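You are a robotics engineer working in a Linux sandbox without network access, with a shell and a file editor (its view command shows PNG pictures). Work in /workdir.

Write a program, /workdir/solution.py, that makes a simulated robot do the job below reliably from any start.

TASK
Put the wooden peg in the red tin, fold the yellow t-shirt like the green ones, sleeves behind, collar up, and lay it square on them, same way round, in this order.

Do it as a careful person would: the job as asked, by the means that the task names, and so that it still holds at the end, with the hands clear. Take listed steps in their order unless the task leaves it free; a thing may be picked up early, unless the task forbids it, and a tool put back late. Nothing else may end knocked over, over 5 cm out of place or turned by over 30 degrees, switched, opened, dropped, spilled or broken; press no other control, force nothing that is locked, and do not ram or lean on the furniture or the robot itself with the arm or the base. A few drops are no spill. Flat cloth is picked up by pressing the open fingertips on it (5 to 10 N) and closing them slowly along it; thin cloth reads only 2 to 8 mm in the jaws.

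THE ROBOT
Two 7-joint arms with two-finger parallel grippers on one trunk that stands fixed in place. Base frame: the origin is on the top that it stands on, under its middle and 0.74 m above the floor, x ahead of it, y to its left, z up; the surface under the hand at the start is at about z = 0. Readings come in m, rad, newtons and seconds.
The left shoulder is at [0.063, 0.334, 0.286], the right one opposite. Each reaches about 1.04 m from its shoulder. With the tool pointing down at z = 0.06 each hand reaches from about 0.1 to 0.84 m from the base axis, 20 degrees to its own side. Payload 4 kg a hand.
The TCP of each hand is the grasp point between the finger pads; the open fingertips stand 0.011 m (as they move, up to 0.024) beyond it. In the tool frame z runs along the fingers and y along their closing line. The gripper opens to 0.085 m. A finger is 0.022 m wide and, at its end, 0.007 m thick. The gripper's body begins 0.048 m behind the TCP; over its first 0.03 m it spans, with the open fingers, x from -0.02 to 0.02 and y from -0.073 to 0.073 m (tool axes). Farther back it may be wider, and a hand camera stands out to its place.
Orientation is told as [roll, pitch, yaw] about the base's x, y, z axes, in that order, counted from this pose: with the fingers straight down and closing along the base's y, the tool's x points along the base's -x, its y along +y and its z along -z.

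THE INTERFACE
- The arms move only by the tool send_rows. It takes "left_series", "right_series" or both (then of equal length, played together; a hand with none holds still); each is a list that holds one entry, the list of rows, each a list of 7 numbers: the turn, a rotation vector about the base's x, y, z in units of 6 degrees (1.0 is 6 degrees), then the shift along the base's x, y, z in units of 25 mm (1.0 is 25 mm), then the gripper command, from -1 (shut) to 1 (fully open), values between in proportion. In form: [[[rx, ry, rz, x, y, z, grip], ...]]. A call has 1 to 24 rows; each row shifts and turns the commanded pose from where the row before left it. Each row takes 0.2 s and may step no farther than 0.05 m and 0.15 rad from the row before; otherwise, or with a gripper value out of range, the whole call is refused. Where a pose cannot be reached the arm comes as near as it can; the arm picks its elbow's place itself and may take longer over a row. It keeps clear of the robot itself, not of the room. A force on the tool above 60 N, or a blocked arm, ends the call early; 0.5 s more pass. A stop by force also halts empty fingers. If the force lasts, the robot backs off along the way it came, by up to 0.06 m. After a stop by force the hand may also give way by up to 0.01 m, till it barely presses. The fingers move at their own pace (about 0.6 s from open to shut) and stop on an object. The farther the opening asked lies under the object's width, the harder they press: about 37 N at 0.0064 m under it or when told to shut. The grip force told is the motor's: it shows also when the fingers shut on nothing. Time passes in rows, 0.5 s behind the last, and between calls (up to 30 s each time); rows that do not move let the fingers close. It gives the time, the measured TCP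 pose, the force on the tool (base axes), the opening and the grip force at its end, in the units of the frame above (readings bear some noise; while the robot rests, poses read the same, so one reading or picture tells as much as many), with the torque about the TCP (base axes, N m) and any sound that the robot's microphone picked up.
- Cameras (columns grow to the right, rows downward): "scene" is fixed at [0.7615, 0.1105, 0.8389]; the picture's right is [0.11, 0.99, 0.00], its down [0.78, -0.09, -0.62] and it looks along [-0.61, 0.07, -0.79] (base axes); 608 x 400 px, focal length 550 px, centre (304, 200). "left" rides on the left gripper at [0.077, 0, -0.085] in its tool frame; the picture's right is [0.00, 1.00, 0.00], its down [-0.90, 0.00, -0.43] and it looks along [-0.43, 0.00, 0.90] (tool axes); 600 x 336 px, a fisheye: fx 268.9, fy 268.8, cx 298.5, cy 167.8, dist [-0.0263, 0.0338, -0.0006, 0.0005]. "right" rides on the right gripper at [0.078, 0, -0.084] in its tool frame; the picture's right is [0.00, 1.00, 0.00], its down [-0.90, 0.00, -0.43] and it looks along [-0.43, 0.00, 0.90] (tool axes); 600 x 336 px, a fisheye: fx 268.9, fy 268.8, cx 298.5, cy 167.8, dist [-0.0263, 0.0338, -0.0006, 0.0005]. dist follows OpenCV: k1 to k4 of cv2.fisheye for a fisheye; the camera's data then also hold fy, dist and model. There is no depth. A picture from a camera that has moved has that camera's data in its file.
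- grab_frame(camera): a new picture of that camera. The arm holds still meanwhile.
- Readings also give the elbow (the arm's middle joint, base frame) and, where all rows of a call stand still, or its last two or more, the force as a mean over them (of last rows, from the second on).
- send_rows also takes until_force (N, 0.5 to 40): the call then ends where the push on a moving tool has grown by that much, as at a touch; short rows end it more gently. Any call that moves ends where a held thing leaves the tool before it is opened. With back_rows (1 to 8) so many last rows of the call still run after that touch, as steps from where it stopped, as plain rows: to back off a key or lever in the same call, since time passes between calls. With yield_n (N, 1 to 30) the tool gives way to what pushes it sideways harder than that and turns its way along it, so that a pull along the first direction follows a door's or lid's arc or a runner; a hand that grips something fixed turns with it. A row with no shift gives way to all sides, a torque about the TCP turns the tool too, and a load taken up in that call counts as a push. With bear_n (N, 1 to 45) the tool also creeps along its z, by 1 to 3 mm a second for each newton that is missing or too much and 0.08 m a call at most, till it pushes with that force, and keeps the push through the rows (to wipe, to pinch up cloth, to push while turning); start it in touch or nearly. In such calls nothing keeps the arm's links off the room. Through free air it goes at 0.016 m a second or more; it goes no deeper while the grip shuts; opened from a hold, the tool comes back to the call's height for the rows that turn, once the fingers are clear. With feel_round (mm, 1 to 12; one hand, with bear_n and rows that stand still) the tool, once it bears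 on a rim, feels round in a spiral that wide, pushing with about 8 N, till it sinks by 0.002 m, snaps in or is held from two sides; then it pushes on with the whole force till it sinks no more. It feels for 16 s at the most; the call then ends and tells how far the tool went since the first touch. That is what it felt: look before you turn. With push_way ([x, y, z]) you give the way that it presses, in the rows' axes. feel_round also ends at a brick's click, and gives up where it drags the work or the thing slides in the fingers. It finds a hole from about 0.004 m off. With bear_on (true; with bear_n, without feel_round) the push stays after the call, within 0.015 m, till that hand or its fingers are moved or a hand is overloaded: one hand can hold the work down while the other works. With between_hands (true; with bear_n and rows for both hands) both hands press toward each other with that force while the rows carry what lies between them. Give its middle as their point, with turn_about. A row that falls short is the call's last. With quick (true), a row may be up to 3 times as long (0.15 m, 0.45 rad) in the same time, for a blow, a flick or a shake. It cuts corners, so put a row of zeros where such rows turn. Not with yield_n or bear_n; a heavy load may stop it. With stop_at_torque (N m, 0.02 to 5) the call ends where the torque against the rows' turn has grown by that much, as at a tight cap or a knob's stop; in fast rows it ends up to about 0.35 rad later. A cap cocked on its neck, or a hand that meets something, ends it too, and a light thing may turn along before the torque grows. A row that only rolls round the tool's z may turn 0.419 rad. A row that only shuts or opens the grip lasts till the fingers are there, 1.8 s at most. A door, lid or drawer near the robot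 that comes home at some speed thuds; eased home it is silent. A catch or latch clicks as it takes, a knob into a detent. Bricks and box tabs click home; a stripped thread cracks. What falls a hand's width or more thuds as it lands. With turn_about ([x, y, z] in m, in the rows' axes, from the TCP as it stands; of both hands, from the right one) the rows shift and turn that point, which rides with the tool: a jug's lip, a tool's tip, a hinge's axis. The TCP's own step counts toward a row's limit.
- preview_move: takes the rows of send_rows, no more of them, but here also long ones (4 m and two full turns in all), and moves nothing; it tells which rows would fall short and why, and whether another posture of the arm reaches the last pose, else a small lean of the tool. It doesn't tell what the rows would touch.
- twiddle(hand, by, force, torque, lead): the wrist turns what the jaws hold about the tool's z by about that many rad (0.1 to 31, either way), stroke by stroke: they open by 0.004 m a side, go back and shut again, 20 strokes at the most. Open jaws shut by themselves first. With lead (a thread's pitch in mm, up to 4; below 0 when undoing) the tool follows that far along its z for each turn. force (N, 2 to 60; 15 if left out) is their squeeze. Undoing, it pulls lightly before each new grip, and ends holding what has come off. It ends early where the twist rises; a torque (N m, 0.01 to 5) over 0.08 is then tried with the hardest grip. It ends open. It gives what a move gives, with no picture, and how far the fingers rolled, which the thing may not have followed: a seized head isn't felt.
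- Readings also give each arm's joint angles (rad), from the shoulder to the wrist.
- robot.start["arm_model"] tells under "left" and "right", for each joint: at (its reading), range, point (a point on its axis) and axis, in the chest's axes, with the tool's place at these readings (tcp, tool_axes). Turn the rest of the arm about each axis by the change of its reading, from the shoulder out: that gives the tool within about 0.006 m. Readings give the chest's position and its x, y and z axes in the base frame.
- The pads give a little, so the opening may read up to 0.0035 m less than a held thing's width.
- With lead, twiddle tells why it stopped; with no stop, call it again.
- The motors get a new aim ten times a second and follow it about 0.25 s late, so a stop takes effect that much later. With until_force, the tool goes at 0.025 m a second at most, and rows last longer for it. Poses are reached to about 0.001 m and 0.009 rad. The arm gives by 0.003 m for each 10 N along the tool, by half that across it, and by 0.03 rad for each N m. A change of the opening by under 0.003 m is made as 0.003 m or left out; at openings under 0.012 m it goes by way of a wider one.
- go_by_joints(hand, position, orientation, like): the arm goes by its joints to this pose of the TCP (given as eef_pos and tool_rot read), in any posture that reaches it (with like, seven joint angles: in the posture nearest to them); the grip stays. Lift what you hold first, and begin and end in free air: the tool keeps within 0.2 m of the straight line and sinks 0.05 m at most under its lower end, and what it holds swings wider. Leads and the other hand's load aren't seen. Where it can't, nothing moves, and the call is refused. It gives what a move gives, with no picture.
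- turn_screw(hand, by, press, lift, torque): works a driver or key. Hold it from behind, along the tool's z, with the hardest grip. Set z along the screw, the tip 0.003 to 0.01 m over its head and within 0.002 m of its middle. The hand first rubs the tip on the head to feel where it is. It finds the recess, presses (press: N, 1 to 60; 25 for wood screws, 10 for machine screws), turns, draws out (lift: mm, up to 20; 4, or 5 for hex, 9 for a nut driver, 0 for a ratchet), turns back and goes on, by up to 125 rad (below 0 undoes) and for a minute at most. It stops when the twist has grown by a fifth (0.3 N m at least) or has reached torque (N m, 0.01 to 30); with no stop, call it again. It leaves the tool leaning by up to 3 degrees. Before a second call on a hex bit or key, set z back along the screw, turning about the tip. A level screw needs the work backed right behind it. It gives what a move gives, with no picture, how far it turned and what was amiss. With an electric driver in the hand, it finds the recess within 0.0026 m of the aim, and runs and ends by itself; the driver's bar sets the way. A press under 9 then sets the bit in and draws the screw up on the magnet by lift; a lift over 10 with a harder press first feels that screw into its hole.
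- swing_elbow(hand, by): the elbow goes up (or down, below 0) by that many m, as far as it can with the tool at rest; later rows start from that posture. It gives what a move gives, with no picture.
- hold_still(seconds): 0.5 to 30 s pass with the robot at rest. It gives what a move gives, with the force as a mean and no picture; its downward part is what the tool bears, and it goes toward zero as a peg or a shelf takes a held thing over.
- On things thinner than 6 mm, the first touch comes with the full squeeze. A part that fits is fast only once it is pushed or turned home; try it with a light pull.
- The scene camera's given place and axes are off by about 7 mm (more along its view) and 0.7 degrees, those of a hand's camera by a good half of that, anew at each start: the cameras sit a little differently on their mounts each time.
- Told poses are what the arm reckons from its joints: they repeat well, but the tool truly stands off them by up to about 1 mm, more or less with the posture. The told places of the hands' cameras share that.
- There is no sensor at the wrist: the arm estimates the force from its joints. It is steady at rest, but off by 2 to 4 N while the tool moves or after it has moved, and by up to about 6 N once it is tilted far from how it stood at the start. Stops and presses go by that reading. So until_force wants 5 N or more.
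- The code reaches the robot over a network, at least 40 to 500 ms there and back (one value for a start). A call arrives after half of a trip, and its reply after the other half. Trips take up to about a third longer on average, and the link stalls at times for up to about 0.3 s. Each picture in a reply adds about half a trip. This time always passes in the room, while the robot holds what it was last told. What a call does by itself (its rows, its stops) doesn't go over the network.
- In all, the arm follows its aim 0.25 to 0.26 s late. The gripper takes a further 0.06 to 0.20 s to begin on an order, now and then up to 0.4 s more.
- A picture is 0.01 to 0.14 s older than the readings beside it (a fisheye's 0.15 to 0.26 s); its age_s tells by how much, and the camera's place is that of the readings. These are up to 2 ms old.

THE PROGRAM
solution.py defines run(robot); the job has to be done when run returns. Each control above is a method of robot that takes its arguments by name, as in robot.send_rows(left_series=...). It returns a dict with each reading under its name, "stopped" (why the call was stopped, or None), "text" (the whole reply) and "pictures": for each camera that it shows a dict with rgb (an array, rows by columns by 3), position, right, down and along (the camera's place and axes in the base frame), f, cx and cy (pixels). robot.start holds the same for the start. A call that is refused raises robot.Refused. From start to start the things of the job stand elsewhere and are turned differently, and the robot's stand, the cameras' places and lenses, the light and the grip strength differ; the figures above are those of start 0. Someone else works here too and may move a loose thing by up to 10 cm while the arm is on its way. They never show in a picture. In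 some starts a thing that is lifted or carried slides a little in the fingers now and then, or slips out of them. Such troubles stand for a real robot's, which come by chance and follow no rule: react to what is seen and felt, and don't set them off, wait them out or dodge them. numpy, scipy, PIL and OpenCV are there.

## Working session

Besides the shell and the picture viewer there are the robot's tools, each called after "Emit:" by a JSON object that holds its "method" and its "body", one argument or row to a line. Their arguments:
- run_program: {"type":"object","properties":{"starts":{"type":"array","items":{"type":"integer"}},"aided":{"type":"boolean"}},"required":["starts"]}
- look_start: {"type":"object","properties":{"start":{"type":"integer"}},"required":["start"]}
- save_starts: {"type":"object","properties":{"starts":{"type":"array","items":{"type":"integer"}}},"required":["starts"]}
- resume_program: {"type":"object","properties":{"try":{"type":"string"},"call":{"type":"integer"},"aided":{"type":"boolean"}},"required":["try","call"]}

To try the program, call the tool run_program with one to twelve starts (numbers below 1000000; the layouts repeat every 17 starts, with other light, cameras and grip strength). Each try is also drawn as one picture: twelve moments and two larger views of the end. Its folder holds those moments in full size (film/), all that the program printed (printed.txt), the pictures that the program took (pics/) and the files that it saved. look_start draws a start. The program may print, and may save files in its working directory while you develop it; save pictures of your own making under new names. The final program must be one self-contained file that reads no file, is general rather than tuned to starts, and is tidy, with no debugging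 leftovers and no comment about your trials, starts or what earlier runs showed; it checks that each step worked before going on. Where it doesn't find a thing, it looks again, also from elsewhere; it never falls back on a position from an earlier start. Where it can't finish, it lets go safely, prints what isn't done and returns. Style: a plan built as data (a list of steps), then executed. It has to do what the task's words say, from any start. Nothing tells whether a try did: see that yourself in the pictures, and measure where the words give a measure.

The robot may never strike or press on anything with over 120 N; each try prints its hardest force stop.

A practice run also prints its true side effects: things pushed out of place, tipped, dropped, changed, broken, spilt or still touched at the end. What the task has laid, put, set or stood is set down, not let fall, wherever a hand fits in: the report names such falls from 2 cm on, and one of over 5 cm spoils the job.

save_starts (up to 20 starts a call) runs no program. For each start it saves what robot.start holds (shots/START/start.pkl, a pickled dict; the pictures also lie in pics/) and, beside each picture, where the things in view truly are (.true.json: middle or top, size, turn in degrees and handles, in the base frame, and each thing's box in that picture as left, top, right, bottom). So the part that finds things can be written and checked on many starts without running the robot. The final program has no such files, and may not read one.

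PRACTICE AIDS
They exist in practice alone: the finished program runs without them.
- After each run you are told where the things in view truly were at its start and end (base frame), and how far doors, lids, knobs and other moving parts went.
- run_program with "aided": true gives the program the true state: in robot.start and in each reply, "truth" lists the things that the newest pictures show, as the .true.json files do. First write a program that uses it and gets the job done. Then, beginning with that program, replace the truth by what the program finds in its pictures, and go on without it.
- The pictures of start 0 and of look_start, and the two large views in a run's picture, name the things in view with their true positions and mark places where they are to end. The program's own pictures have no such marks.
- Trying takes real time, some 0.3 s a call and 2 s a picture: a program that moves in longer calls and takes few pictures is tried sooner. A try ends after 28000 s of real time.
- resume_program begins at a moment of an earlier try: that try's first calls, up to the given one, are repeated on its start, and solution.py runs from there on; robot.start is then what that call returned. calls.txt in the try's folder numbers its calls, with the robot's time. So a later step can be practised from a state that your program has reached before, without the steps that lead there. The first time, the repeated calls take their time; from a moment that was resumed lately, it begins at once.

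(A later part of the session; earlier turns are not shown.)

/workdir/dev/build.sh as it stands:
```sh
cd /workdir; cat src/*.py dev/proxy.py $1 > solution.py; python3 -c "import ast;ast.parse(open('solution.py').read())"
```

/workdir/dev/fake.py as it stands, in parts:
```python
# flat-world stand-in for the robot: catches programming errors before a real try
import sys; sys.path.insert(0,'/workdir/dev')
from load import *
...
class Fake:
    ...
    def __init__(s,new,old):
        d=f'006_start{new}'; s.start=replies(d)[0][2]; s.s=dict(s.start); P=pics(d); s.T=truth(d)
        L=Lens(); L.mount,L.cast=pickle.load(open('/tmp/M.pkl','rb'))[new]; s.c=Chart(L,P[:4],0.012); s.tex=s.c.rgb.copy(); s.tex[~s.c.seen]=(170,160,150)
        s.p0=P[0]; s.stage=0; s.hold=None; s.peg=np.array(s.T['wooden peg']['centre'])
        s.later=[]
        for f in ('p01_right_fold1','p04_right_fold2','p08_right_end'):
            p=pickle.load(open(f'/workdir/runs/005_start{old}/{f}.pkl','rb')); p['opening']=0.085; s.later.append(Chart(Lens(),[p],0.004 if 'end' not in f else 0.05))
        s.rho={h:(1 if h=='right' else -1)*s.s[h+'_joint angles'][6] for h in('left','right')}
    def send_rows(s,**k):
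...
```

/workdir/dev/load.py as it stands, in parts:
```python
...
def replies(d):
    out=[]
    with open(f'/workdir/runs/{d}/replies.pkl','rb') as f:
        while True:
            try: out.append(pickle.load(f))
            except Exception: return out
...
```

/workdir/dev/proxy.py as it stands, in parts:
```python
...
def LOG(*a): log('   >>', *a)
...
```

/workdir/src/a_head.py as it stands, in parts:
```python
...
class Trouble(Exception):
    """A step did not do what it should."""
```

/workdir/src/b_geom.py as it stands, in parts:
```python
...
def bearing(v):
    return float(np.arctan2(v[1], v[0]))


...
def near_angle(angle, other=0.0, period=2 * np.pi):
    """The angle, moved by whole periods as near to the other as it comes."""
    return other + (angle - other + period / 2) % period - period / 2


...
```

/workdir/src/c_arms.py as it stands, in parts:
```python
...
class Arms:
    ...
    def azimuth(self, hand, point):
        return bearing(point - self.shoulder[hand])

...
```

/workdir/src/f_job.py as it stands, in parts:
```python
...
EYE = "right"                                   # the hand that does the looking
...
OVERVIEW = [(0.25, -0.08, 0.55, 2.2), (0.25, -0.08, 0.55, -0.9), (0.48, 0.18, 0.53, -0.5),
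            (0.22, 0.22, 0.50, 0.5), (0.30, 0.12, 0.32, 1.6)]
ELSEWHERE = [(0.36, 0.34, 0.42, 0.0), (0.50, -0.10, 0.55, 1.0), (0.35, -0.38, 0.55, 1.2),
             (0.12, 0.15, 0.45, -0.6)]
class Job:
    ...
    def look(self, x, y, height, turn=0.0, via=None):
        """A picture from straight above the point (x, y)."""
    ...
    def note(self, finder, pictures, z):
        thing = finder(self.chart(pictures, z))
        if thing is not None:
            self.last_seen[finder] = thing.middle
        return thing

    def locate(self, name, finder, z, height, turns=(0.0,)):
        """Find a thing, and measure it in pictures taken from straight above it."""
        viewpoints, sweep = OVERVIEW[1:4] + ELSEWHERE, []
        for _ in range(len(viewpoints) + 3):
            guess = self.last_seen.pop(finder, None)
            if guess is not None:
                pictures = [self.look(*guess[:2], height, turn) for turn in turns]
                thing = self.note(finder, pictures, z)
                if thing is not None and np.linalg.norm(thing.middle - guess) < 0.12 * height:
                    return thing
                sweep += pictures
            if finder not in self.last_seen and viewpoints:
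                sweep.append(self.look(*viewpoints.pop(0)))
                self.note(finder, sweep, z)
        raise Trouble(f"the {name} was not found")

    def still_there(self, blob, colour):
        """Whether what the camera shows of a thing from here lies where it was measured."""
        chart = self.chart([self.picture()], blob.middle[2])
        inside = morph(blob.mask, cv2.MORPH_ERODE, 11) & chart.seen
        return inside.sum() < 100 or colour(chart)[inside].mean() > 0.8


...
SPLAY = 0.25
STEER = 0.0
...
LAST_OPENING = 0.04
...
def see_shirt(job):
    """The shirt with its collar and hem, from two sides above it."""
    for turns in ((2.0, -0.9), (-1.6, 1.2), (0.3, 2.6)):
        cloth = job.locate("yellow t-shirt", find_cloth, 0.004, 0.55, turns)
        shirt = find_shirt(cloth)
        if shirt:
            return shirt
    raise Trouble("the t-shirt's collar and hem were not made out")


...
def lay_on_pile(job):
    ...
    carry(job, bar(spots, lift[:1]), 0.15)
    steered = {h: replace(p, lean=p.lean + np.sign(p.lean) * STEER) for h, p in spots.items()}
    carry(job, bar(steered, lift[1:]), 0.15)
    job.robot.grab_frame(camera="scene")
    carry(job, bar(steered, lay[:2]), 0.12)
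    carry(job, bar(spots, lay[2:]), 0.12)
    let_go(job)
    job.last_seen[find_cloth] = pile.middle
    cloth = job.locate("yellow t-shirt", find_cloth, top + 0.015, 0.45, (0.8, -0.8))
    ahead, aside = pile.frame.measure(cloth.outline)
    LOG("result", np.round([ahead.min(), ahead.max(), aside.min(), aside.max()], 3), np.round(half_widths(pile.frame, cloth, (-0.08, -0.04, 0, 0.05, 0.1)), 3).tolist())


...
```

```bash
cd /workdir && python3 - <<'E'
s=open('src/f_job.py').read()
a=s.index('    def locate('); b=s.index('    def still_there')
s=s[:a]+'''    def locate(self, name, finder, z, height, heading=None):
        """Find a thing, and measure it from straight above; sweep the table if it has gone."""
        viewpoints, sweep = OVERVIEW[1:4] + ELSEWHERE, []
        for _ in range(len(viewpoints) + 3):
            guess = self.last_seen.pop(finder, None)
            if guess is not None:
                turn = 0.0 if heading is None else near_angle(heading - self.arms.azimuth(EYE, guess), 0.3, np.pi)
                pictures, thing = [], None
                for turn in (turn, turn - np.copysign(np.pi / 2, turn)):
                    if thing is None:
                        pictures.append(self.look(*guess[:2], height, turn))
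                        thing = self.note(finder, pictures, z)
                if thing is not None and np.linalg.norm((thing.middle - guess)[:2]) < 0.13 * height:
                    return thing
                sweep += pictures
            if finder not in self.last_seen and viewpoints:
                sweep.append(self.look(*viewpoints.pop(0)))
                self.note(finder, sweep, z)
        raise Trouble(f"the {name} was not found")

'''+s[b:]
s=s.replace('''    """The shirt with its collar and hem, from two sides above it."""
    for turns in ((2.0, -0.9), (-1.6, 1.2), (0.3, 2.6)):
        cloth = job.locate("yellow t-shirt", find_cloth, 0.004, 0.55, turns)''','''    """The shirt with its collar and hem."""
    for turn in (0.0, 1.0, 2.0):
        cloth = job.locate("yellow t-shirt", find_cloth, 0.004, 0.55, bearing(job.table_edge.axis) + turn)''')
s=s.replace("top + 0.015, 0.45, (0.8, -0.8))","top + 0.015, 0.45)")
open('src/f_job.py','w').write(s)
E
sh dev/build.sh; show(){ grep -v "^[0-9]* grab" $1 | sed 's/real=[0-9]*//; s/g=[^ ]* Fz=[^ ]* //g; s/el=\[[^]]*\]//g; s/Frame(origin=array//g' | cut -c1-${2:-190}; }; python3 dev/fake.py 17; show /tmp/fk/log.txt | tail -n +39;  python3 dev/fake.py 23; show /tmp/fk/log.txt | grep ">>\|carry<lay\|set_peg"
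```

```text
Done.
50 jaws<pinch<fold_first_side t=80.7   | l [0.415, -0.016, 0.036] w=0.04 j7=-1.5  | r [0.165, -0.233, 0.034] w=0.04 j7=-0.3 
51 jaws<pinch<fold_first_side t=82.2   | l [0.415, -0.016, 0.036] w=0.004 j7=-1.5  | r [0.165, -0.233, 0.034] w=0.004 j7=-0.3 
52 carry<fold_first_side t=85.7   | l [0.318, 0.164, 0.374] w=0.004 j7=-1.4  | r [0.026, -0.133, 0.374] w=0.004 j7=-1.0 
53 carry<fold_first_side t=89.8   | l [0.524, -0.038, 0.044] w=0.004 j7=-1.5  | r [0.236, -0.331, 0.043] w=0.004 j7=0.8 
54 jaws<let_go<fold_first_side t=90.7   | l [0.524, -0.038, 0.044] w=0.03 j7=-1.5  | r [0.236, -0.331, 0.043] w=0.03 j7=0.8 
55 back_off<let_go<fold_first_side t=92.4   | l [0.527, -0.041, 0.213] w=0.03 j7=-1.5  | r [0.245, -0.328, 0.212] w=0.03 j7=0.8 
56 travel<park<let_go t=97.7   | l [0.447, 0.601, 0.424] w=0.03 j7=-0.5 
57 jaws<let_go<fold_first_side t=98.6   | r [0.245, -0.328, 0.212] w=0.085 j7=0.8 
58 travel<look<locate t=103.1   | r [0.301, -0.131, 0.452] w=0.085 j7=1.7 
   >> second ([ 0.1328, -0.301 ,  0.    ]), axis=array([0.7071, 0.7071, 0.    ])) 0.46831681316494933 (np.float64(0.3633821538982077), np.float64(0.18229214681786848)) [[0.094, 0.212], [0.07
60 travel<reach_for<fold_second_side t=107.6   | r [0.145, -0.154, 0.141] w=0.04 j7=-0.4 
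61 travel<reach_for<fold_second_side t=112.7   | l [0.382, 0.087, 0.154] w=0.04 j7=-1.4 
63 pinch<fold_second_side t=114.2   | l [0.382, 0.087, 0.036] w=0.04 j7=-1.4  | r [0.107, -0.191, 0.034] w=0.04 j7=-0.5 
64 jaws<pinch<fold_second_side t=116.5   | l [0.382, 0.087, 0.036] w=0.04 j7=-1.4  | r [0.107, -0.191, 0.034] w=0.04 j7=-0.5 
65 jaws<pinch<fold_second_side t=118.0   | l [0.382, 0.087, 0.036] w=0.004 j7=-1.4  | r [0.107, -0.191, 0.034] w=0.004 j7=-0.5 
66 carry<fold_second_side t=122.7   | l [0.382, 0.087, 0.039] w=0.004 j7=-1.4  | r [0.107, -0.191, 0.037] w=0.004 j7=-0.5 
67 jaws<let_go<fold_second_side t=123.6   | l [0.382, 0.087, 0.039] w=0.03 j7=-1.4  | r [0.107, -0.191, 0.037] w=0.03 j7=-0.5 
68 back_off<let_go<fold_second_side t=125.3   | l [0.382, 0.087, 0.209] w=0.03 j7=-1.4  | r [0.116, -0.182, 0.204] w=0.03 j7=-0.5 
69 travel<park<let_go t=130.0   | l [0.447, 0.601, 0.424] w=0.03 j7=-0.5 
70 jaws<let_go<fold_second_side t=130.9   | r [0.116, -0.182, 0.204] w=0.085 j7=-0.5 
71 travel<look<locate t=134.8   | r [0.48, 0.122, 0.352] w=0.085 j7=0.0 
   >> pile [0.5205 0.166  0.04  ] -42.59190350373631 0.21538485661709683 0.19480897381309517
73 travel<look<locate t=138.7   | r [0.341, -0.177, 0.452] w=0.085 j7=1.9 
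   >> strip ([ 0.2866, -0.1227,  0.    ]), axis=array([0.7079, 0.7063, 0.    ])) 0.4752035544303821 0.1935115449611747 (np.float64(-0.2354181992930497), np.float64(-0.004863754177089349)) [[
   >> options [(3.499087810411347, 1), (3.3340102877049347, -1)]
75 travel<reach_for<lay_on_pile t=142.6   | r [0.347, -0.179, 0.33] w=0.04 j7=0.2 
76 travel<reach_for<lay_on_pile t=146.3   | r [0.359, -0.189, 0.149] w=0.04 j7=-1.2 
77 travel<reach_for<lay_on_pile t=149.8   | l [0.464, 0.171, 0.402] w=0.04 j7=-0.4 
78 travel<reach_for<lay_on_pile t=153.3   | l [0.22, -0.05, 0.149] w=0.04 j7=-0.4 
80 pinch<lay_on_pile t=154.8   | l [0.243, -0.073, 0.035] w=0.04 j7=-0.4  | r [0.336, -0.167, 0.035] w=0.04 j7=-1.3 
81 jaws<pinch<lay_on_pile t=157.1   | l [0.243, -0.073, 0.035] w=0.04 j7=-0.4  | r [0.336, -0.167, 0.035] w=0.04 j7=-1.3 
82 jaws<pinch<lay_on_pile t=158.6   | l [0.243, -0.073, 0.035] w=0.004 j7=-0.4  | r [0.336, -0.167, 0.035] w=0.004 j7=-1.3 
83 carry<lay_on_pile t=160.3   | l [0.243, -0.073, 0.173] w=0.004 j7=-0.4  | r [0.336, -0.167, 0.173] w=0.004 j7=-1.3 
84 carry<lay_on_pile t=165.2   | l [0.469, 0.302, 0.343] w=0.004 j7=2.2  | r [0.38, 0.205, 0.343] w=0.004 j7=-3.4 
86 carry<lay_on_pile t=167.9   | l [0.567, 0.212, 0.172] w=0.004 j7=2.1  | r [0.478, 0.115, 0.172] w=0.004 j7=-3.1 
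87 carry<lay_on_pile t=170.0   | l [0.652, 0.135, 0.082] w=0.004 j7=2.0  | r [0.563, 0.038, 0.082] w=0.004 j7=-3.0 
88 jaws<let_go<lay_on_pile t=170.9   | l [0.652, 0.135, 0.082] w=0.03 j7=2.0  | r [0.563, 0.038, 0.082] w=0.03 j7=-3.0 
89 back_off<let_go<lay_on_pile t=172.6   | l [0.657, 0.14, 0.251] w=0.03 j7=2.0  | r [0.558, 0.032, 0.251] w=0.03 j7=-3.0 
90 travel<park<let_go t=176.9   | l [0.605, 0.396, 0.403] w=0.03 j7=0.8 
91 travel<park<let_go t=181.2   | l [0.447, 0.601, 0.424] w=0.03 j7=-0.5 
92 jaws<let_go<lay_on_pile t=182.1   | r [0.558, 0.032, 0.251] w=0.085 j7=-3.0 
93 travel<look<locate t=186.0   | r [0.525, 0.082, 0.338] w=0.085 j7=-1.5 
94 travel<look<locate t=189.7   | r [0.48, 0.122, 0.352] w=0.085 j7=0.0 
   >> result [-0.1    0.106 -0.118  0.109] [[0.083, 0.099], [0.115, 0.107], [0.099, 0.102], [0.086, 0.098], [0.059, 0.066]]
Done.
   >> tin [-0.0036  0.2199  0.04  ] 3.082837108077512 0.14422473358235885 0.08679463912310882 peg [0.1595 0.1881 0.012 ] 1.0427218783685368 0.10450171457914054
26 travel<look<set_peg_down t=46.0   | r [-0.063, 0.223, 0.202] w=0.015 j7=-1.9 
28 travel<set_peg_down<put_peg_in_tin t=48.3   | r [0.002, 0.214, 0.098] w=0.015 j7=-1.6 
   >> peg end None 0.05225085728957027
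31 set_peg_down<put_peg_in_tin t=49.2   | r [0.002, 0.214, 0.083] w=0.015 j7=-1.6 
32 set_peg_down<put_peg_in_tin t=50.5   | r [0.002, 0.214, 0.032] w=0.015 j7=-1.6 
33 jaws<set_peg_down<put_peg_in_tin t=51.4   | r [0.002, 0.214, 0.032] w=0.032 j7=-1.6 
34 back_off<set_peg_down<put_peg_in_tin t=52.7   | r [0.013, 0.206, 0.129] w=0.032 j7=-1.6 
   >> tin [-0.0057  0.2198  0.04  ] 3.0860941483440762 0.1443360906651217 0.08675818321197233 peg [-0.005  0.22   0.012] 0.0434514674407432 0.10859493511808584
   >> pile [0.35  0.326 0.04 ] -0.021347491886869928 0.21596570727847406 0.19879408205237767
   >> first ([ 0.257 , -0.3105,  0.    ]), axis=array([ 0.2746,  0.9616, -0.    ])) {-1: ([0.472, 0.07 , 0.   ]), axis=array([-1., -0., -0.])), 1: ([0.1372, 0.0053, 0.    ]), axis=array([0.8
   >> second ([ 0.405 , -0.2826,  0.    ]), axis=array([0.1611, 0.9869, 0.    ])) 0.3783053060531617 (np.float64(0.2887627408372103), np.float64(0.23205865889778923)) [[0.087, 0.25], [0.059,
   >> pile [0.3495 0.3267 0.04  ] -0.8030344532456803 0.214329360003709 0.1975252868599674
   >> strip ([ 0.3882, -0.048 ,  0.    ]), axis=array([-0.0131,  0.9999, -0.    ])) 0.4745306682229167 0.184027718423919 (np.float64(-0.2364903708938702), np.float64(0.0037687417483880125)) 
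   >> options [(4.1029588883133545, 1), (2.9247047261174037, -1)]
80 carry<lay_on_pile t=150.1   | l [0.322, -0.045, 0.173] w=0.004 j7=-1.0  | r [0.454, -0.043, 0.173] w=0.004 j7=-0.6 
81 carry<lay_on_pile t=155.4   | l [0.22, 0.394, 0.343] w=0.004 j7=2.0  | r [0.219, 0.263, 0.343] w=0.004 j7=-2.9 
83 carry<lay_on_pile t=158.1   | l [0.353, 0.393, 0.172] w=0.004 j7=1.8  | r [0.352, 0.261, 0.172] w=0.004 j7=-2.7 
84 carry<lay_on_pile t=160.2   | l [0.468, 0.391, 0.082] w=0.004 j7=1.7  | r [0.467, 0.259, 0.082] w=0.004 j7=-2.6 
   >> result [-0.105  0.105 -0.095  0.114] [[0.063, 0.106], [0.088, 0.112], [0.091, 0.108], [0.076, 0.098], [0.055, 0.066]]
numpy/_core/fromnumeric.py:3860: RuntimeWarning: Mean of empty slice.
  return _methods._mean(a, axis=axis, dtype=dtype,
numpy/_core/_methods.py:144: RuntimeWarning: invalid value encountered in scalar divide
  ret = ret.dtype.type(ret / rcount)
```

```bash
cd /workdir && python3 - <<'E'
import json,glob
K={}
for k in range(17):
    for f in glob.glob(f'shots/{k}/pics/*.true.json'):
        for t in json.load(open(f))['things']:
            if 'yellow' in t['name']: K[k]=t['own_corners'][0][:2]+t['own_corners'][1][:2]
open('dev/keys.py','w').write(f'''
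_KEYS = {K}
def layout(robot):
    t = [t for t in robot.start['truth'] if 'yellow' in t['name']][0]; c = np.array(t['own_corners'][0][:2] + t['own_corners'][1][:2])
    return min(_KEYS, key=lambda k: np.abs(c - _KEYS[k]).sum())
''')
E
cat dev/keys.py > dev/v1.py; cat >> dev/v1.py <<'E'
def variant(robot):
    k = layout(robot)
    v = dict(zip('GRIP_ASIDE SPLAY STEER LAST_OPENING'.split(), [(0.06,0.25,0,0.04),(0.06,0.25,0.25,0.04),(0.07,0.2,0,0.04),(0.07,0.2,0.3,0.04),(0.05,0.35,0,0.04),(0.06,0.25,0,0.06),
         (0.06,0.25,0,0.04),(0.06,0.25,0.25,0.04),(0.07,0.2,0,0.04),(0.07,0.2,0.3,0.04),(0.05,0.35,0,0.04),(0.06,0.25,0,0.025)][k % 12]))
    v['SLACK'] = 0.009 if k % 2 else 0.002
    globals().update(v); LOG('variant', k, v)
E
sh dev/build.sh dev/v1.py; python3 dev/fake.py 17; head -3 /tmp/fk/log.txt
```

```text
Done.
cwd /tmp/fk
   >> variant 0 {'GRIP_ASIDE': 0.06, 'SPLAY': 0.25, 'STEER': 0, 'LAST_OPENING': 0.04, 'SLACK': 0.002}
1 travel<park<survey t=5.1 real=1  | l [0.447, 0.601, 0.424] w=0.085 g=0.0 Fz=0.0 j7=-0.5 el=[0.27, 0.36, 0.65]
```

Emit:
{"method": "run_program", "body": {
  "starts": [34,35,36,37,38,39,40,41,42,43,44,45],
  "aided": true
}}

```text
start 34: the program ran to its end; ended at 122 s after 58 calls; force stops 0; side effects: gt tee is still touched; picture: runs/007_start34/film.png
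truly, at the start (base frame, m): wooden peg middle [0.297, 0.252, 0.008], turned -31.0 degrees; tin top [0.368, 0.364, 0.004], turned 47.0 degrees; yellow gardening t-shirt middle [0.229, -0.096, 0.011], its own corners (two of the hem, then the upper outer ends) [[0.492, -0.067, 0.004], [0.204, 0.131, 0.002], [0.158, 0.005, 0.001], [0.221, -0.265, 0.019]], the middle of its top edge [0.075, -0.173, 0.002], 62% lying open; red tin middle [0.368, 0.364, 0.02], turned 47.0 degrees; folded green t-shirt middle [0.518, 0.162, 0.031], turned 48.0 degrees; leaflet middle [0.609, 0.65, 0.133], turned 45.0 degrees; folded green t-shirt middle [0.515, 0.157, 0.01], turned 45.0 degrees; case roof middle [0.707, 0.438, 0.045], turned 45.0 degrees
truly, at the end (base frame, m): wooden peg middle [0.368, 0.365, 0.012], turned -42.0 degrees; tin top [0.368, 0.364, 0.004], turned 47.0 degrees; yellow gardening t-shirt middle [0.227, -0.098, 0.087], its own corners (two of the hem, then the upper outer ends) [[0.43, 0.048, 0.142], [0.327, 0.103, 0.002], [0.147, -0.032, 0.001], [0.169, -0.23, 0.041]], the middle of its top edge [0.08, -0.228, 0.108], 31% lying open; folded green t-shirt middle [0.518, 0.162, 0.031], turned 48.0 degrees; folded green t-shirt middle [0.515, 0.157, 0.01], turned 45.0 degrees; red tin middle [0.368, 0.364, 0.02], turned 47.0 degrees
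Stopped: the cloth was not carried through: the left hand fell short.  Not done: fold the t-shirt's first side behind; fold its second side behind; fold it in half and lay it on the pile

start 35: the program ran to its end; ended at 222 s after 85 calls; force stops 0; side effects: none; picture: runs/007_start35/film.png
truly, at the start (base frame, m): wooden peg middle [0.298, 0.261, 0.008], turned 156.0 degrees; tin top [0.361, 0.405, 0.004], turned 57.0 degrees; yellow gardening t-shirt middle [0.228, -0.094, 0.011], its own corners (two of the hem, then the upper outer ends) [[0.491, -0.066, 0.004], [0.204, 0.133, 0.002], [0.157, 0.007, 0.001], [0.219, -0.262, 0.019]], the middle of its top edge [0.074, -0.17, 0.002], 62% lying open; red tin middle [0.361, 0.405, 0.02], turned 57.0 degrees; leaflet middle [0.609, 0.65, 0.133], turned 45.0 degrees; folded green t-shirt middle [0.568, 0.207, 0.031], turned 44.0 degrees; folded green t-shirt middle [0.569, 0.203, 0.01], turned 41.0 degrees; case roof middle [0.707, 0.438, 0.045], turned 45.0 degrees
truly, at the end (base frame, m): wooden peg middle [0.359, 0.407, 0.012], turned 147.0 degrees; tin top [0.361, 0.404, 0.004], turned 57.0 degrees; yellow gardening t-shirt middle [0.586, 0.205, 0.052], its own corners (two of the hem, then the upper outer ends) [[0.483, 0.243, 0.048], [0.58, 0.324, 0.043], [0.543, 0.301, 0.049], [0.553, 0.252, 0.049]], the middle of its top edge [0.499, 0.288, 0.043], 31% lying open; folded green t-shirt middle [0.568, 0.207, 0.031], turned 44.0 degrees; pothos cutting middle [0.781, 0.308, 0.052], turned 45.0 degrees; folded green t-shirt middle [0.569, 0.203, 0.01], turned 41.0 degrees; mint cutting middle [0.859, 0.385, 0.056], turned 45.0 degrees; case roof middle [0.707, 0.438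, 0.045], turned 45.0 degrees; red tin middle [0.361, 0.404, 0.02], turned 57.0 degrees
Stopped: a move ended early: the left hand fell short.  Not done: fold it in half and lay it on the pile

start 36: the program ran to its end; ended at 110 s after 50 calls; force stops 0; side effects: gt tee is still touched; picture: runs/007_start36/film.png
truly, at the start (base frame, m): wooden peg middle [0.279, 0.239, 0.008], turned 105.0 degrees; tin top [0.363, 0.405, 0.004], turned 50.0 degrees; yellow gardening t-shirt middle [0.204, -0.094, 0.011], its own corners (two of the hem, then the upper outer ends) [[0.468, -0.081, 0.004], [0.192, 0.133, 0.002], [0.138, 0.01, 0.001], [0.185, -0.262, 0.019]], the middle of its top edge [0.045, -0.162, 0.002], 62% lying open; red tin middle [0.363, 0.405, 0.02], turned 50.0 degrees; leaflet middle [0.609, 0.65, 0.133], turned 45.0 degrees; folded green t-shirt middle [0.537, 0.174, 0.031], turned 46.0 degrees; folded green t-shirt middle [0.536, 0.169, 0.01], turned 44.0 degrees; case roof middle [0.707, 0.439, 0.045], turned 45.0 degrees
truly, at the end (base frame, m): wooden peg middle [0.357, 0.403, 0.012], turned 139.0 degrees; tin top [0.36, 0.4, 0.004], turned 49.0 degrees; yellow gardening t-shirt middle [0.201, -0.098, 0.068], its own corners (two of the hem, then the upper outer ends) [[0.401, 0.047, 0.114], [0.268, 0.117, 0.002], [0.135, -0.013, 0.001], [0.16, -0.251, 0.028]], the middle of its top edge [0.057, -0.214, 0.081], 36% lying open; folded green t-shirt middle [0.537, 0.174, 0.031], turned 46.0 degrees; folded green t-shirt middle [0.536, 0.169, 0.01], turned 44.0 degrees; red tin middle [0.36, 0.4, 0.02], turned 49.0 degrees
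Stopped: the cloth was not carried through: the left hand fell short.  Not done: fold the t-shirt's first side behind; fold its second side behind; fold it in half and lay it on the pile

start 37: the program ran to its end; ended at 238 s after 97 calls; force stops 0; side effects: none; picture: runs/007_start37/film.png
truly, at the start (base frame, m): wooden peg middle [0.239, 0.291, 0.008], turned -147.0 degrees; tin top [0.329, 0.404, 0.004], turned 41.0 degrees; yellow gardening t-shirt middle [0.221, -0.095, 0.011], its own corners (two of the hem, then the upper outer ends) [[0.483, -0.058, 0.004], [0.19, 0.131, 0.002], [0.147, 0.004, 0.001], [0.218, -0.264, 0.019]], the middle of its top edge [0.07, -0.177, 0.002], 62% lying open; leaflet middle [0.609, 0.65, 0.133], turned 45.0 degrees; folded green t-shirt middle [0.496, 0.148, 0.031], turned 47.0 degrees; red tin middle [0.329, 0.404, 0.02], turned 41.0 degrees; folded green t-shirt middle [0.495, 0.143, 0.01], turned 44.0 degrees; case roof middle [0.707, 0.439, 0.045], turned 45.0 degrees
truly, at the end (base frame, m): wooden peg middle [0.329, 0.404, 0.012], turned -48.0 degrees; tin top [0.329, 0.404, 0.004], turned 41.0 degrees; yellow gardening t-shirt middle [0.513, 0.145, 0.055], its own corners (two of the hem, then the upper outer ends) [[0.412, 0.177, 0.052], [0.51, 0.249, 0.048], [0.461, 0.225, 0.051], [0.491, 0.181, 0.047]], the middle of its top edge [0.423, 0.226, 0.043], 30% lying open; folded green t-shirt middle [0.496, 0.148, 0.031], turned 47.0 degrees; folded green t-shirt middle [0.495, 0.143, 0.01], turned 44.0 degrees; leaflet middle [0.609, 0.65, 0.133], turned 45.0 degrees
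Done.

start 38: the program ran to its end; ended at 180 s after 75 calls; force stops 0; side effects: none; picture: runs/007_start38/film.png
truly, at the start (base frame, m): wooden peg middle [0.222, 0.266, 0.008], turned 131.0 degrees; tin top [0.354, 0.384, 0.004], turned 64.0 degrees; yellow gardening t-shirt middle [0.188, -0.077, 0.011], its own corners (two of the hem, then the upper outer ends) [[0.448, -0.026, 0.004], [0.145, 0.147, 0.002], [0.109, 0.018, 0.001], [0.194, -0.245, 0.019]], the middle of its top edge [0.041, -0.166, 0.002], 62% lying open; red tin middle [0.354, 0.384, 0.02], turned 64.0 degrees; leaflet middle [0.609, 0.65, 0.133], turned 45.0 degrees; folded green t-shirt middle [0.524, 0.17, 0.031], turned 45.0 degrees; folded green t-shirt middle [0.524, 0.166, 0.01], turned 42.0 degrees; case roof middle [0.707, 0.438, 0.045], turned 45.0 degrees; pothos cutting middle [0.781, 0.308, 0.052], turned 45.0 degrees
truly, at the end (base frame, m): wooden peg middle [0.356, 0.388, 0.012], turned 153.0 degrees; tin top [0.355, 0.384, 0.004], turned 64.0 degrees; yellow gardening t-shirt middle [0.299, -0.143, 0.007], its own corners (two of the hem, then the upper outer ends) [[0.505, 0.015, 0.002], [0.464, 0.06, 0.002], [0.234, -0.256, 0.005], [0.169, -0.188, 0.002]], the middle of its top edge [0.138, -0.291, 0.002], 50% lying open; folded green t-shirt middle [0.524, 0.166, 0.01], turned 42.0 degrees; folded green t-shirt middle [0.524, 0.17, 0.031], turned 45.0 degrees
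Stopped: a move ended early: the left hand fell short.  Not done: fold it in half and lay it on the pile

start 39: the program ran to its end; ended at 187 s after 77 calls; force stops 0; side effects: none; picture: runs/007_start39/film.png
truly, at the start (base frame, m): wooden peg middle [0.308, 0.214, 0.008], turned 62.0 degrees; tin top [0.392, 0.355, 0.004], turned 37.0 degrees; yellow gardening t-shirt middle [0.236, -0.095, 0.011], its own corners (two of the hem, then the upper outer ends) [[0.496, -0.046, 0.004], [0.194, 0.129, 0.002], [0.158, 0.0, 0.001], [0.241, -0.264, 0.019]], the middle of its top edge [0.089, -0.184, 0.002], 62% lying open; red tin middle [0.392, 0.355, 0.02], turned 37.0 degrees; leaflet middle [0.609, 0.65, 0.133], turned 45.0 degrees; folded green t-shirt middle [0.525, 0.164, 0.031], turned 47.0 degrees; case roof middle [0.707, 0.439, 0.045], turned 45.0 degrees; folded green t-shirt middle [0.524, 0.159, 0.01], turned 45.0 degrees; pothos cutting middle [0.781, 0.308, 0.052], turned 45.0 degrees
truly, at the end (base frame, m): wooden peg middle [0.393, 0.358, 0.012], turned 127.0 degrees; tin top [0.392, 0.355, 0.004], turned 37.0 degrees; yellow gardening t-shirt middle [0.29, -0.145, 0.008], its own corners (two of the hem, then the upper outer ends) [[0.499, 0.01, 0.002], [0.437, 0.069, 0.002], [0.223, -0.251, 0.005], [0.172, -0.193, 0.001]], the middle of its top edge [0.138, -0.302, 0.002], 51% lying open; folded green t-shirt middle [0.524, 0.159, 0.01], turned 45.0 degrees; folded green t-shirt middle [0.525, 0.164, 0.031], turned 47.0 degrees
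Stopped: a move ended early: the left hand fell short.  Not done: fold it in half and lay it on the pile

start 40: the program ran to its end; ended at 63 s after 25 calls; force stops 0; side effects: gt peg is still touched; picture: runs/007_start40/film.png
truly, at the start (base frame, m): wooden peg middle [0.161, 0.187, 0.008], turned -120.0 degrees; tin top [0.005, 0.218, 0.004], turned 87.0 degrees; yellow gardening t-shirt middle [0.311, -0.14, 0.011], its own corners (two of the hem, then the upper outer ends) [[0.476, 0.067, 0.004], [0.133, 0.002, 0.002], [0.19, -0.12, 0.001], [0.426, -0.264, 0.019]], the middle of its top edge [0.258, -0.304, 0.002], 62% lying open; folded green t-shirt middle [0.351, 0.319, 0.031], turned 89.0 degrees; folded green t-shirt middle [0.353, 0.317, 0.01], turned 87.0 degrees; pothos cutting middle [0.435, 0.57, 0.052], turned 90.0 degrees; case roof middle [0.29, 0.61, 0.045], turned 90.0 degrees; mint cutting middle [0.435, 0.68, 0.056], turned 90.0 degrees
truly, at the end (base frame, m): wooden peg middle [0.102, 0.203, 0.16], turned -138.0 degrees; tin top [0.005, 0.218, 0.004], turned 87.0 degrees; yellow gardening t-shirt middle [0.311, -0.14, 0.011], its own corners (two of the hem, then the upper outer ends) [[0.476, 0.067, 0.004], [0.133, 0.002, 0.002], [0.19, -0.12, 0.001], [0.426, -0.264, 0.019]], the middle of its top edge [0.258, -0.304, 0.002], 62% lying open; red tin middle [0.005, 0.218, 0.02], turned 87.0 degrees; folded green t-shirt middle [0.351, 0.319, 0.031], turned 89.0 degrees; folded green t-shirt middle [0.353, 0.317, 0.01], turned 87.0 degrees; pothos cutting middle [0.435, 0.57, 0.052], turned 90.0 degrees; mint cutting middle [0.435, 0.68, 0.056], turned 90.0 degrees; case roof middle [0.29, 0.61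, 0.045], turned 90.0 degrees
Stopped: a move ended early: the right hand fell short.  Not done: put the peg in the tin; fold the t-shirt's first side behind; fold its second side behind; fold it in half and lay it on the pile

start 41: the program ran to its end; ended at 224 s after 87 calls; force stops 0; side effects: none; picture: runs/007_start41/film.png
truly, at the start (base frame, m): wooden peg middle [0.247, 0.271, 0.008], turned 140.0 degrees; tin top [0.365, 0.349, 0.004], turned 48.0 degrees; yellow gardening t-shirt middle [0.194, -0.088, 0.011], its own corners (two of the hem, then the upper outer ends) [[0.459, -0.072, 0.004], [0.181, 0.14, 0.002], [0.129, 0.016, 0.001], [0.178, -0.256, 0.019]], the middle of its top edge [0.037, -0.157, 0.002], 62% lying open; red tin middle [0.365, 0.349, 0.02], turned 48.0 degrees; leaflet middle [0.644, 0.615, 0.133], turned 45.0 degrees; folded green t-shirt middle [0.569, 0.145, 0.031], turned 47.0 degrees; folded green t-shirt middle [0.568, 0.14, 0.01], turned 44.0 degrees; case roof middle [0.742, 0.403, 0.045], turned 45.0 degrees; pothos cutting middle [0.817, 0.273, 0.052], turned 45.0 degrees
truly, at the end (base frame, m): wooden peg middle [0.36, 0.348, 0.012], turned 138.0 degrees; tin top [0.362, 0.346, 0.004], turned 48.0 degrees; yellow gardening t-shirt middle [0.579, 0.136, 0.057], its own corners (two of the hem, then the upper outer ends) [[0.475, 0.175, 0.056], [0.536, 0.241, 0.052], [0.515, 0.178, 0.065], [0.556, 0.184, 0.046]], the middle of its top edge [0.498, 0.222, 0.043], 27% lying open; folded green t-shirt middle [0.569, 0.145, 0.031], turned 47.0 degrees; folded green t-shirt middle [0.568, 0.14, 0.01], turned 44.0 degrees; pothos cutting middle [0.817, 0.273, 0.052], turned 45.0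 degrees; case roof middle [0.742, 0.403, 0.045], turned 45.0 degrees; mint cutting middle [0.894, 0.35, 0.056], turned 45.0 degrees; red tin middle [0.362, 0.346, 0.02], turned 48.0 degrees
Stopped: a move ended early: stopped in row 5 (left hand): the arm was blocked (hand on the other arm); the commanded pose is now the measured one.  Not done: fold it in half and lay it on the pile

start 42: the program ran to its end; ended at 57 s after 25 calls; force stops 0; side effects: gt peg is still touched; picture: runs/007_start42/film.png
truly, at the start (base frame, m): wooden peg middle [0.173, 0.259, 0.008], turned 149.0 degrees; tin top [0.372, 0.391, 0.004], turned 63.0 degrees; yellow gardening t-shirt middle [0.195, -0.076, 0.011], its own corners (two of the hem, then the upper outer ends) [[0.449, -0.001, 0.004], [0.13, 0.142, 0.002], [0.107, 0.01, 0.001], [0.217, -0.244, 0.019]], the middle of its top edge [0.057, -0.18, 0.002], 62% lying open; red tin middle [0.372, 0.391, 0.02], turned 63.0 degrees; folded green t-shirt middle [0.548, 0.187, 0.031], turned 46.0 degrees; folded green t-shirt middle [0.548, 0.182, 0.01], turned 44.0 degrees; leaflet middle [0.609, 0.65, 0.133], turned 45.0 degrees; case roof middle [0.707, 0.439, 0.045], turned 45.0 degrees
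truly, at the end (base frame, m): wooden peg middle [0.224, 0.301, 0.162], turned -169.0 degrees; tin top [0.372, 0.391, 0.004], turned 63.0 degrees; yellow gardening t-shirt middle [0.195, -0.076, 0.011], its own corners (two of the hem, then the upper outer ends) [[0.449, -0.001, 0.004], [0.13, 0.142, 0.002], [0.107, 0.01, 0.001], [0.217, -0.244, 0.019]], the middle of its top edge [0.057, -0.18, 0.002], 62% lying open; red tin middle [0.372, 0.391, 0.02], turned 63.0 degrees; folded green t-shirt middle [0.548, 0.187, 0.031], turned 46.0 degrees; leaflet middle [0.609, 0.65, 0.133], turned 45.0 degrees; folded green t-shirt middle [0.548, 0.182, 0.01], turned 44.0 degrees
Stopped: a move ended early: the right hand fell short.  Not done: put the peg in the tin; fold the t-shirt's first side behind; fold its second side behind; fold it in half and lay it on the pile

start 43: the program ran to its end; ended at 231 s after 88 calls; force stops 0; side effects: none; picture: runs/007_start43/film.png
truly, at the start (base frame, m): wooden peg middle [0.234, 0.288, 0.008], turned 171.0 degrees; tin top [0.371, 0.335, 0.004], turned 47.0 degrees; yellow gardening t-shirt middle [0.191, -0.09, 0.011], its own corners (two of the hem, then the upper outer ends) [[0.455, -0.071, 0.004], [0.175, 0.137, 0.002], [0.124, 0.013, 0.001], [0.176, -0.258, 0.019]], the middle of its top edge [0.034, -0.161, 0.002], 62% lying open; red tin middle [0.371, 0.335, 0.02], turned 47.0 degrees; leaflet middle [0.609, 0.65, 0.133], turned 45.0 degrees; folded green t-shirt middle [0.553, 0.198, 0.031], turned 48.0 degrees; folded green t-shirt middle [0.552, 0.194, 0.01], turned 45.0 degrees; case roof middle [0.707, 0.438, 0.045], turned 45.0 degrees
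truly, at the end (base frame, m): wooden peg middle [0.369, 0.332, 0.012], turned -45.0 degrees; tin top [0.369, 0.332, 0.004], turned 46.0 degrees; yellow gardening t-shirt middle [0.559, 0.188, 0.056], its own corners (two of the hem, then the upper outer ends) [[0.44, 0.184, 0.047], [0.533, 0.295, 0.057], [0.505, 0.221, 0.059], [0.506, 0.227, 0.047]], the middle of its top edge [0.472, 0.274, 0.043], 30% lying open; folded green t-shirt middle [0.553, 0.198, 0.031], turned 48.0 degrees; pothos cutting middle [0.781, 0.308, 0.052], turned 45.0 degrees; folded green t-shirt middle [0.552, 0.194, 0.01], turned 45.0 degrees; case roof middle [0.707, 0.438, 0.045], turned 45.0 degrees; mint cutting middle [0.859, 0.385, 0.056], turned 45.0 degrees; red tin middle [0.369, 0.332, 0.02], turned 46.0 degrees
Stopped: a move ended early: the left hand fell short.  Not done: fold it in half and lay it on the pile

start 44: the program ran to its end; ended at 106 s after 45 calls; force stops 0; side effects: none; picture: runs/007_start44/film.png
truly, at the start (base frame, m): wooden peg middle [0.262, 0.241, 0.008], turned -86.0 degrees; tin top [0.404, 0.341, 0.004], turned 39.0 degrees; yellow gardening t-shirt middle [0.192, -0.092, 0.011], its own corners (two of the hem, then the upper outer ends) [[0.446, -0.018, 0.004], [0.129, 0.127, 0.002], [0.105, -0.005, 0.001], [0.213, -0.259, 0.019]], the middle of its top edge [0.054, -0.194, 0.002], 62% lying open; red tin middle [0.404, 0.341, 0.02], turned 39.0 degrees; folded green t-shirt middle [0.573, 0.142, 0.031], turned 46.0 degrees; folded green t-shirt middle [0.572, 0.137, 0.01], turned 43.0 degrees; leaflet middle [0.644, 0.614, 0.133], turned 45.0 degrees; case roof middle [0.742, 0.403, 0.045], turned 45.0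 degrees
truly, at the end (base frame, m): wooden peg middle [0.404, 0.34, 0.012], turned -50.0 degrees; tin top [0.403, 0.34, 0.004], turned 39.0 degrees; yellow gardening t-shirt middle [0.192, -0.092, 0.011], its own corners (two of the hem, then the upper outer ends) [[0.446, -0.018, 0.004], [0.129, 0.127, 0.002], [0.105, -0.005, 0.001], [0.213, -0.259, 0.019]], the middle of its top edge [0.054, -0.194, 0.002], 62% lying open; folded green t-shirt middle [0.573, 0.142, 0.031], turned 46.0 degrees; folded green t-shirt middle [0.572, 0.137, 0.01], turned 43.0 degrees
Stopped: a move ended early: the left hand fell short.  Not done: fold the t-shirt's first side behind; fold its second side behind; fold it in half and lay it on the pile

start 45: the program ran to its end; ended at 111 s after 54 calls; force stops 0; side effects: gt tee is still touched; picture: runs/007_start45/film.png
truly, at the start (base frame, m): wooden peg middle [0.252, 0.222, 0.008], turned -113.0 degrees; tin top [0.381, 0.392, 0.004], turned 6.0 degrees; yellow gardening t-shirt middle [0.211, -0.104, 0.011], its own corners (two of the hem, then the upper outer ends) [[0.472, -0.063, 0.004], [0.176, 0.121, 0.002], [0.135, -0.006, 0.001], [0.21, -0.273, 0.019]], the middle of its top edge [0.06, -0.188, 0.002], 62% lying open; red tin middle [0.381, 0.392, 0.02], turned 6.0 degrees; leaflet middle [0.609, 0.65, 0.133], turned 45.0 degrees; folded green t-shirt middle [0.534, 0.174, 0.031], turned 44.0 degrees; case roof middle [0.707, 0.438, 0.045], turned 45.0 degrees; folded green t-shirt middle [0.535, 0.17, 0.01], turned 42.0 degrees
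truly, at the end (base frame, m): wooden peg middle [0.379, 0.394, 0.012], turned -85.0 degrees; tin top [0.376, 0.391, 0.004], turned 6.0 degrees; yellow gardening t-shirt middle [0.206, -0.103, 0.061], its own corners (two of the hem, then the upper outer ends) [[0.403, 0.049, 0.097], [0.245, 0.113, 0.002], [0.137, -0.022, 0.002], [0.145, -0.243, 0.009]], the middle of its top edge [0.071, -0.23, 0.077], 37% lying open; folded green t-shirt middle [0.534, 0.174, 0.031], turned 44.0 degrees; folded green t-shirt middle [0.535, 0.17, 0.01], turned 42.0 degrees; red tin middle [0.376, 0.391, 0.02], turned 6.0 degrees
Stopped: the cloth was not carried through: the left hand fell short.  Not done: fold the t-shirt's first side behind; fold its second side behind; fold it in half and lay it on the pile
```

```bash
cd /workdir; head -1 runs/007_start34/log.txt; for s in 34 36 45 44 35 38 39 41 43 40 42; do echo "== $s"; grep -v "grab_frame\|>>" runs/007_start$s/log.txt | tail -2 | sed 's/real=[0-9]*//; s/g=[^ ]* Fz=[^ ]* //g' | cut -c1-420; done; python3 - <<'E'
import sys; sys.path.insert(0,'/workdir/dev')
from load import *
for s in (34,44,38,41,40):
    n,k,L=replies(f'007_start{s}')[-1]; print(s,[l for l in L['text'].split('\n') if 'joint angles' in l or 'short' in l or 'stopp' in l][:4])
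E
```

```text
cwd /workdir/runs/007_start34
== 34
57 jaws<pinch<fold_first_side t=119.0   | l [0.419, -0.018, 0.027] w=0.0036 j7=-1.3 el=[0.25, 0.1, 0.58] | r [0.16, -0.235, 0.028] w=0.0039 j7=0.8 el=[0.18, -0.07, 0.59]
58 carry<fold_first_side t=122.1   | l [0.393, 0.04, 0.221] w=0.0036 j7=-1.4 el=[0.17, 0.2, 0.67] | r [0.121, -0.24, 0.21] w=0.0036 j7=-0.3 el=[0.0, -0.47, 0.68]
== 36
49 jaws<pinch<fold_first_side t=106.4   | l [0.4, -0.03, 0.026] w=0.0036 j7=-1.5 el=[0.26, 0.11, 0.58] | r [0.131, -0.23, 0.028] w=0.0039 j7=0.8 el=[0.18, -0.04, 0.57]
50 carry<fold_first_side t=109.3   | l [0.376, 0.025, 0.193] w=0.0036 j7=-1.5 el=[0.18, 0.21, 0.67] | r [0.101, -0.239, 0.185] w=0.0039 j7=-0.4 el=[0.04, -0.44, 0.69]
== 45
53 jaws<pinch<fold_first_side t=108.4   | l [0.398, -0.014, 0.027] w=0.0039 j7=-1.6 el=[0.27, 0.12, 0.59] | r [0.151, -0.244, 0.028] w=0.0035 j7=0.8 el=[0.19, -0.06, 0.58]
54 carry<fold_first_side t=111.2   | l [0.382, 0.023, 0.185] w=0.0039 j7=-1.5 el=[0.19, 0.21, 0.67] | r [0.118, -0.242, 0.177] w=0.0031 j7=-0.5 el=[0.09, -0.44, 0.69]
== 44
44 travel<reach_for<fold_first_side t=100.6   | r [0.195, -0.205, 0.137] w=0.0396 j7=0.5 el=[0.1, -0.12, 0.65]
45 travel<reach_for<fold_first_side t=105.8   | l [0.384, 0.04, 0.387] w=0.0396 j7=-2.2 el=[0.3, 0.34, 0.63]
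== 35
84 jaws<let_go<lay_on_pile t=220.6   | l [0.698, 0.171, 0.082] w=0.0299 j7=-1.1 el=[0.46, 0.35, 0.4] | r [0.602, 0.08, 0.083] w=0.0296 j7=-0.2 el=[0.39, -0.21, 0.52]
85 back_off<let_go<lay_on_pile t=222.4   | l [0.701, 0.175, 0.186] w=0.0299 j7=-1.3 el=[0.46, 0.35, 0.41] | r [0.596, 0.075, 0.216] w=0.0296 j7=-0.2 el=[0.36, -0.23, 0.57]
== 38
74 travel<reach_for<lay_on_pile t=177.8   | l [0.44, 0.114, 0.397] w=0.0403 j7=-0.5 el=[0.12, 0.31, 0.7]
75 travel<reach_for<lay_on_pile t=179.5   | l [0.319, -0.006, 0.387] w=0.0403 j7=-0.5 el=[0.09, 0.32, 0.71]
== 39
76 travel<reach_for<lay_on_pile t=185.1   | l [0.465, 0.15, 0.4] w=0.0608 j7=-0.5 el=[0.14, 0.3, 0.7]
77 travel<reach_for<lay_on_pile t=187.2   | l [0.276, -0.038, 0.386] w=0.0608 j7=-0.5 el=[0.1, 0.3, 0.7]
== 41
86 back_off<let_go<lay_on_pile t=222.7   | l [0.699, 0.113, 0.252] w=0.03 j7=2.0 el=[0.38, 0.19, 0.52] | r [0.604, 0.012, 0.252] w=0.03 j7=-2.6 el=[0.25, -0.13, 0.6]
87 travel<park<let_go t=224.3  STOP stopped in row 5 (left hand): the arm was blocked (hand on the other arm); the commanded pose is now the measured one | l [0.699, 0.127, 0.216] w=0.03 j7=2.0 el=[0.39, 0.19, 0.51]
== 43
87 jaws<let_go<lay_on_pile t=228.3   | l [0.688, 0.178, 0.083] w=0.0305 j7=1.8 el=[0.46, 0.38, 0.42] | r [0.587, 0.067, 0.082] w=0.0295 j7=-2.5 el=[0.28, -0.06, 0.52]
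88 back_off<let_go<lay_on_pile t=230.5   | l [0.69, 0.181, 0.236] w=0.0305 j7=1.8 el=[0.45, 0.35, 0.45] | r [0.583, 0.063, 0.252] w=0.0295 j7=-2.6 el=[0.25, -0.1, 0.58]
== 40
24 take_peg<put_peg_in_tin t=59.7   | r [0.164, 0.198, 0.15] w=0.016 j7=-0.8 el=[0.28, -0.01, 0.45]
25 travel<look<set_peg_down t=62.7   | r [0.108, 0.208, 0.182] w=0.016 j7=-1.3 el=[0.3, -0.02, 0.44]
== 42
24 take_peg<put_peg_in_tin t=54.8   | r [0.178, 0.257, 0.148] w=0.016 j7=-1.9 el=[0.16, -0.05, 0.58]
25 travel<look<set_peg_down t=57.1   | r [0.226, 0.303, 0.182] w=0.016 j7=-1.2 el=[0.18, 0.01, 0.5]
34 ['left_joint angles: [0.911, 0.4, 0.279, 1.655, -0.122, 1.108, -1.379]', 'right_joint angles: [-1.82, 0.374, -2.8, 2.463, 0.134, 1.075, -0.284]', "right hand out of reach, approached as far as the arm can: row 6 (row 6: the arm would meet the robot's body; short by 0.012 m and 0.035 rad)"]
44 ['left_joint angles: [3.06, -0.634, 1.611, 1.286, 0.646, 1.772, -2.243]', 'left hand out of reach, approached as far as the arm can: row 16 (row 16: joint 1 at its end (1 is at the shoulder); short by 0.032 m and 0.017 rad)', 'right_joint angles: [-1.806, -0.52, -2.201, 2.178, -0.314, 1.134, 0.499]']
38 ['left_joint angles: [0.552, 0.077, -0.492, 1.58, 0.183, 1.218, -0.501]', 'left hand out of reach, approached as far as the arm can: row 5 (row 5: the arm would meet the other arm; short by 0.016 m and 0.035 rad)', 'right_joint angles: [-2.286, -0.789, -1.885, 1.906, -0.873, 1.464, -0.051]']
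41 ['left_joint angles: [0.422, 1.012, 0.209, 0.517, -0.033, 1.621, 1.969]', 'right_joint angles: [0.834, 0.686, 0.621, 1.154, -0.532, 1.164, -2.541]', 'stopped in row 5 (left hand): the arm was blocked (hand on the other arm); the commanded pose is now the measured one']
40 ['left_joint angles: [-0.185, 0.461, 0.812, 0.99, -0.339, 1.81, -0.244]', 'right_joint angles: [0.934, 1.201, -1.508, 1.105, 1.004, 1.735, -1.335]', 'right hand out of reach, approached as far as the arm can: row 5 (row 5: the arm would meet the other arm; short by 0.014 m and 0.07 rad)']
```

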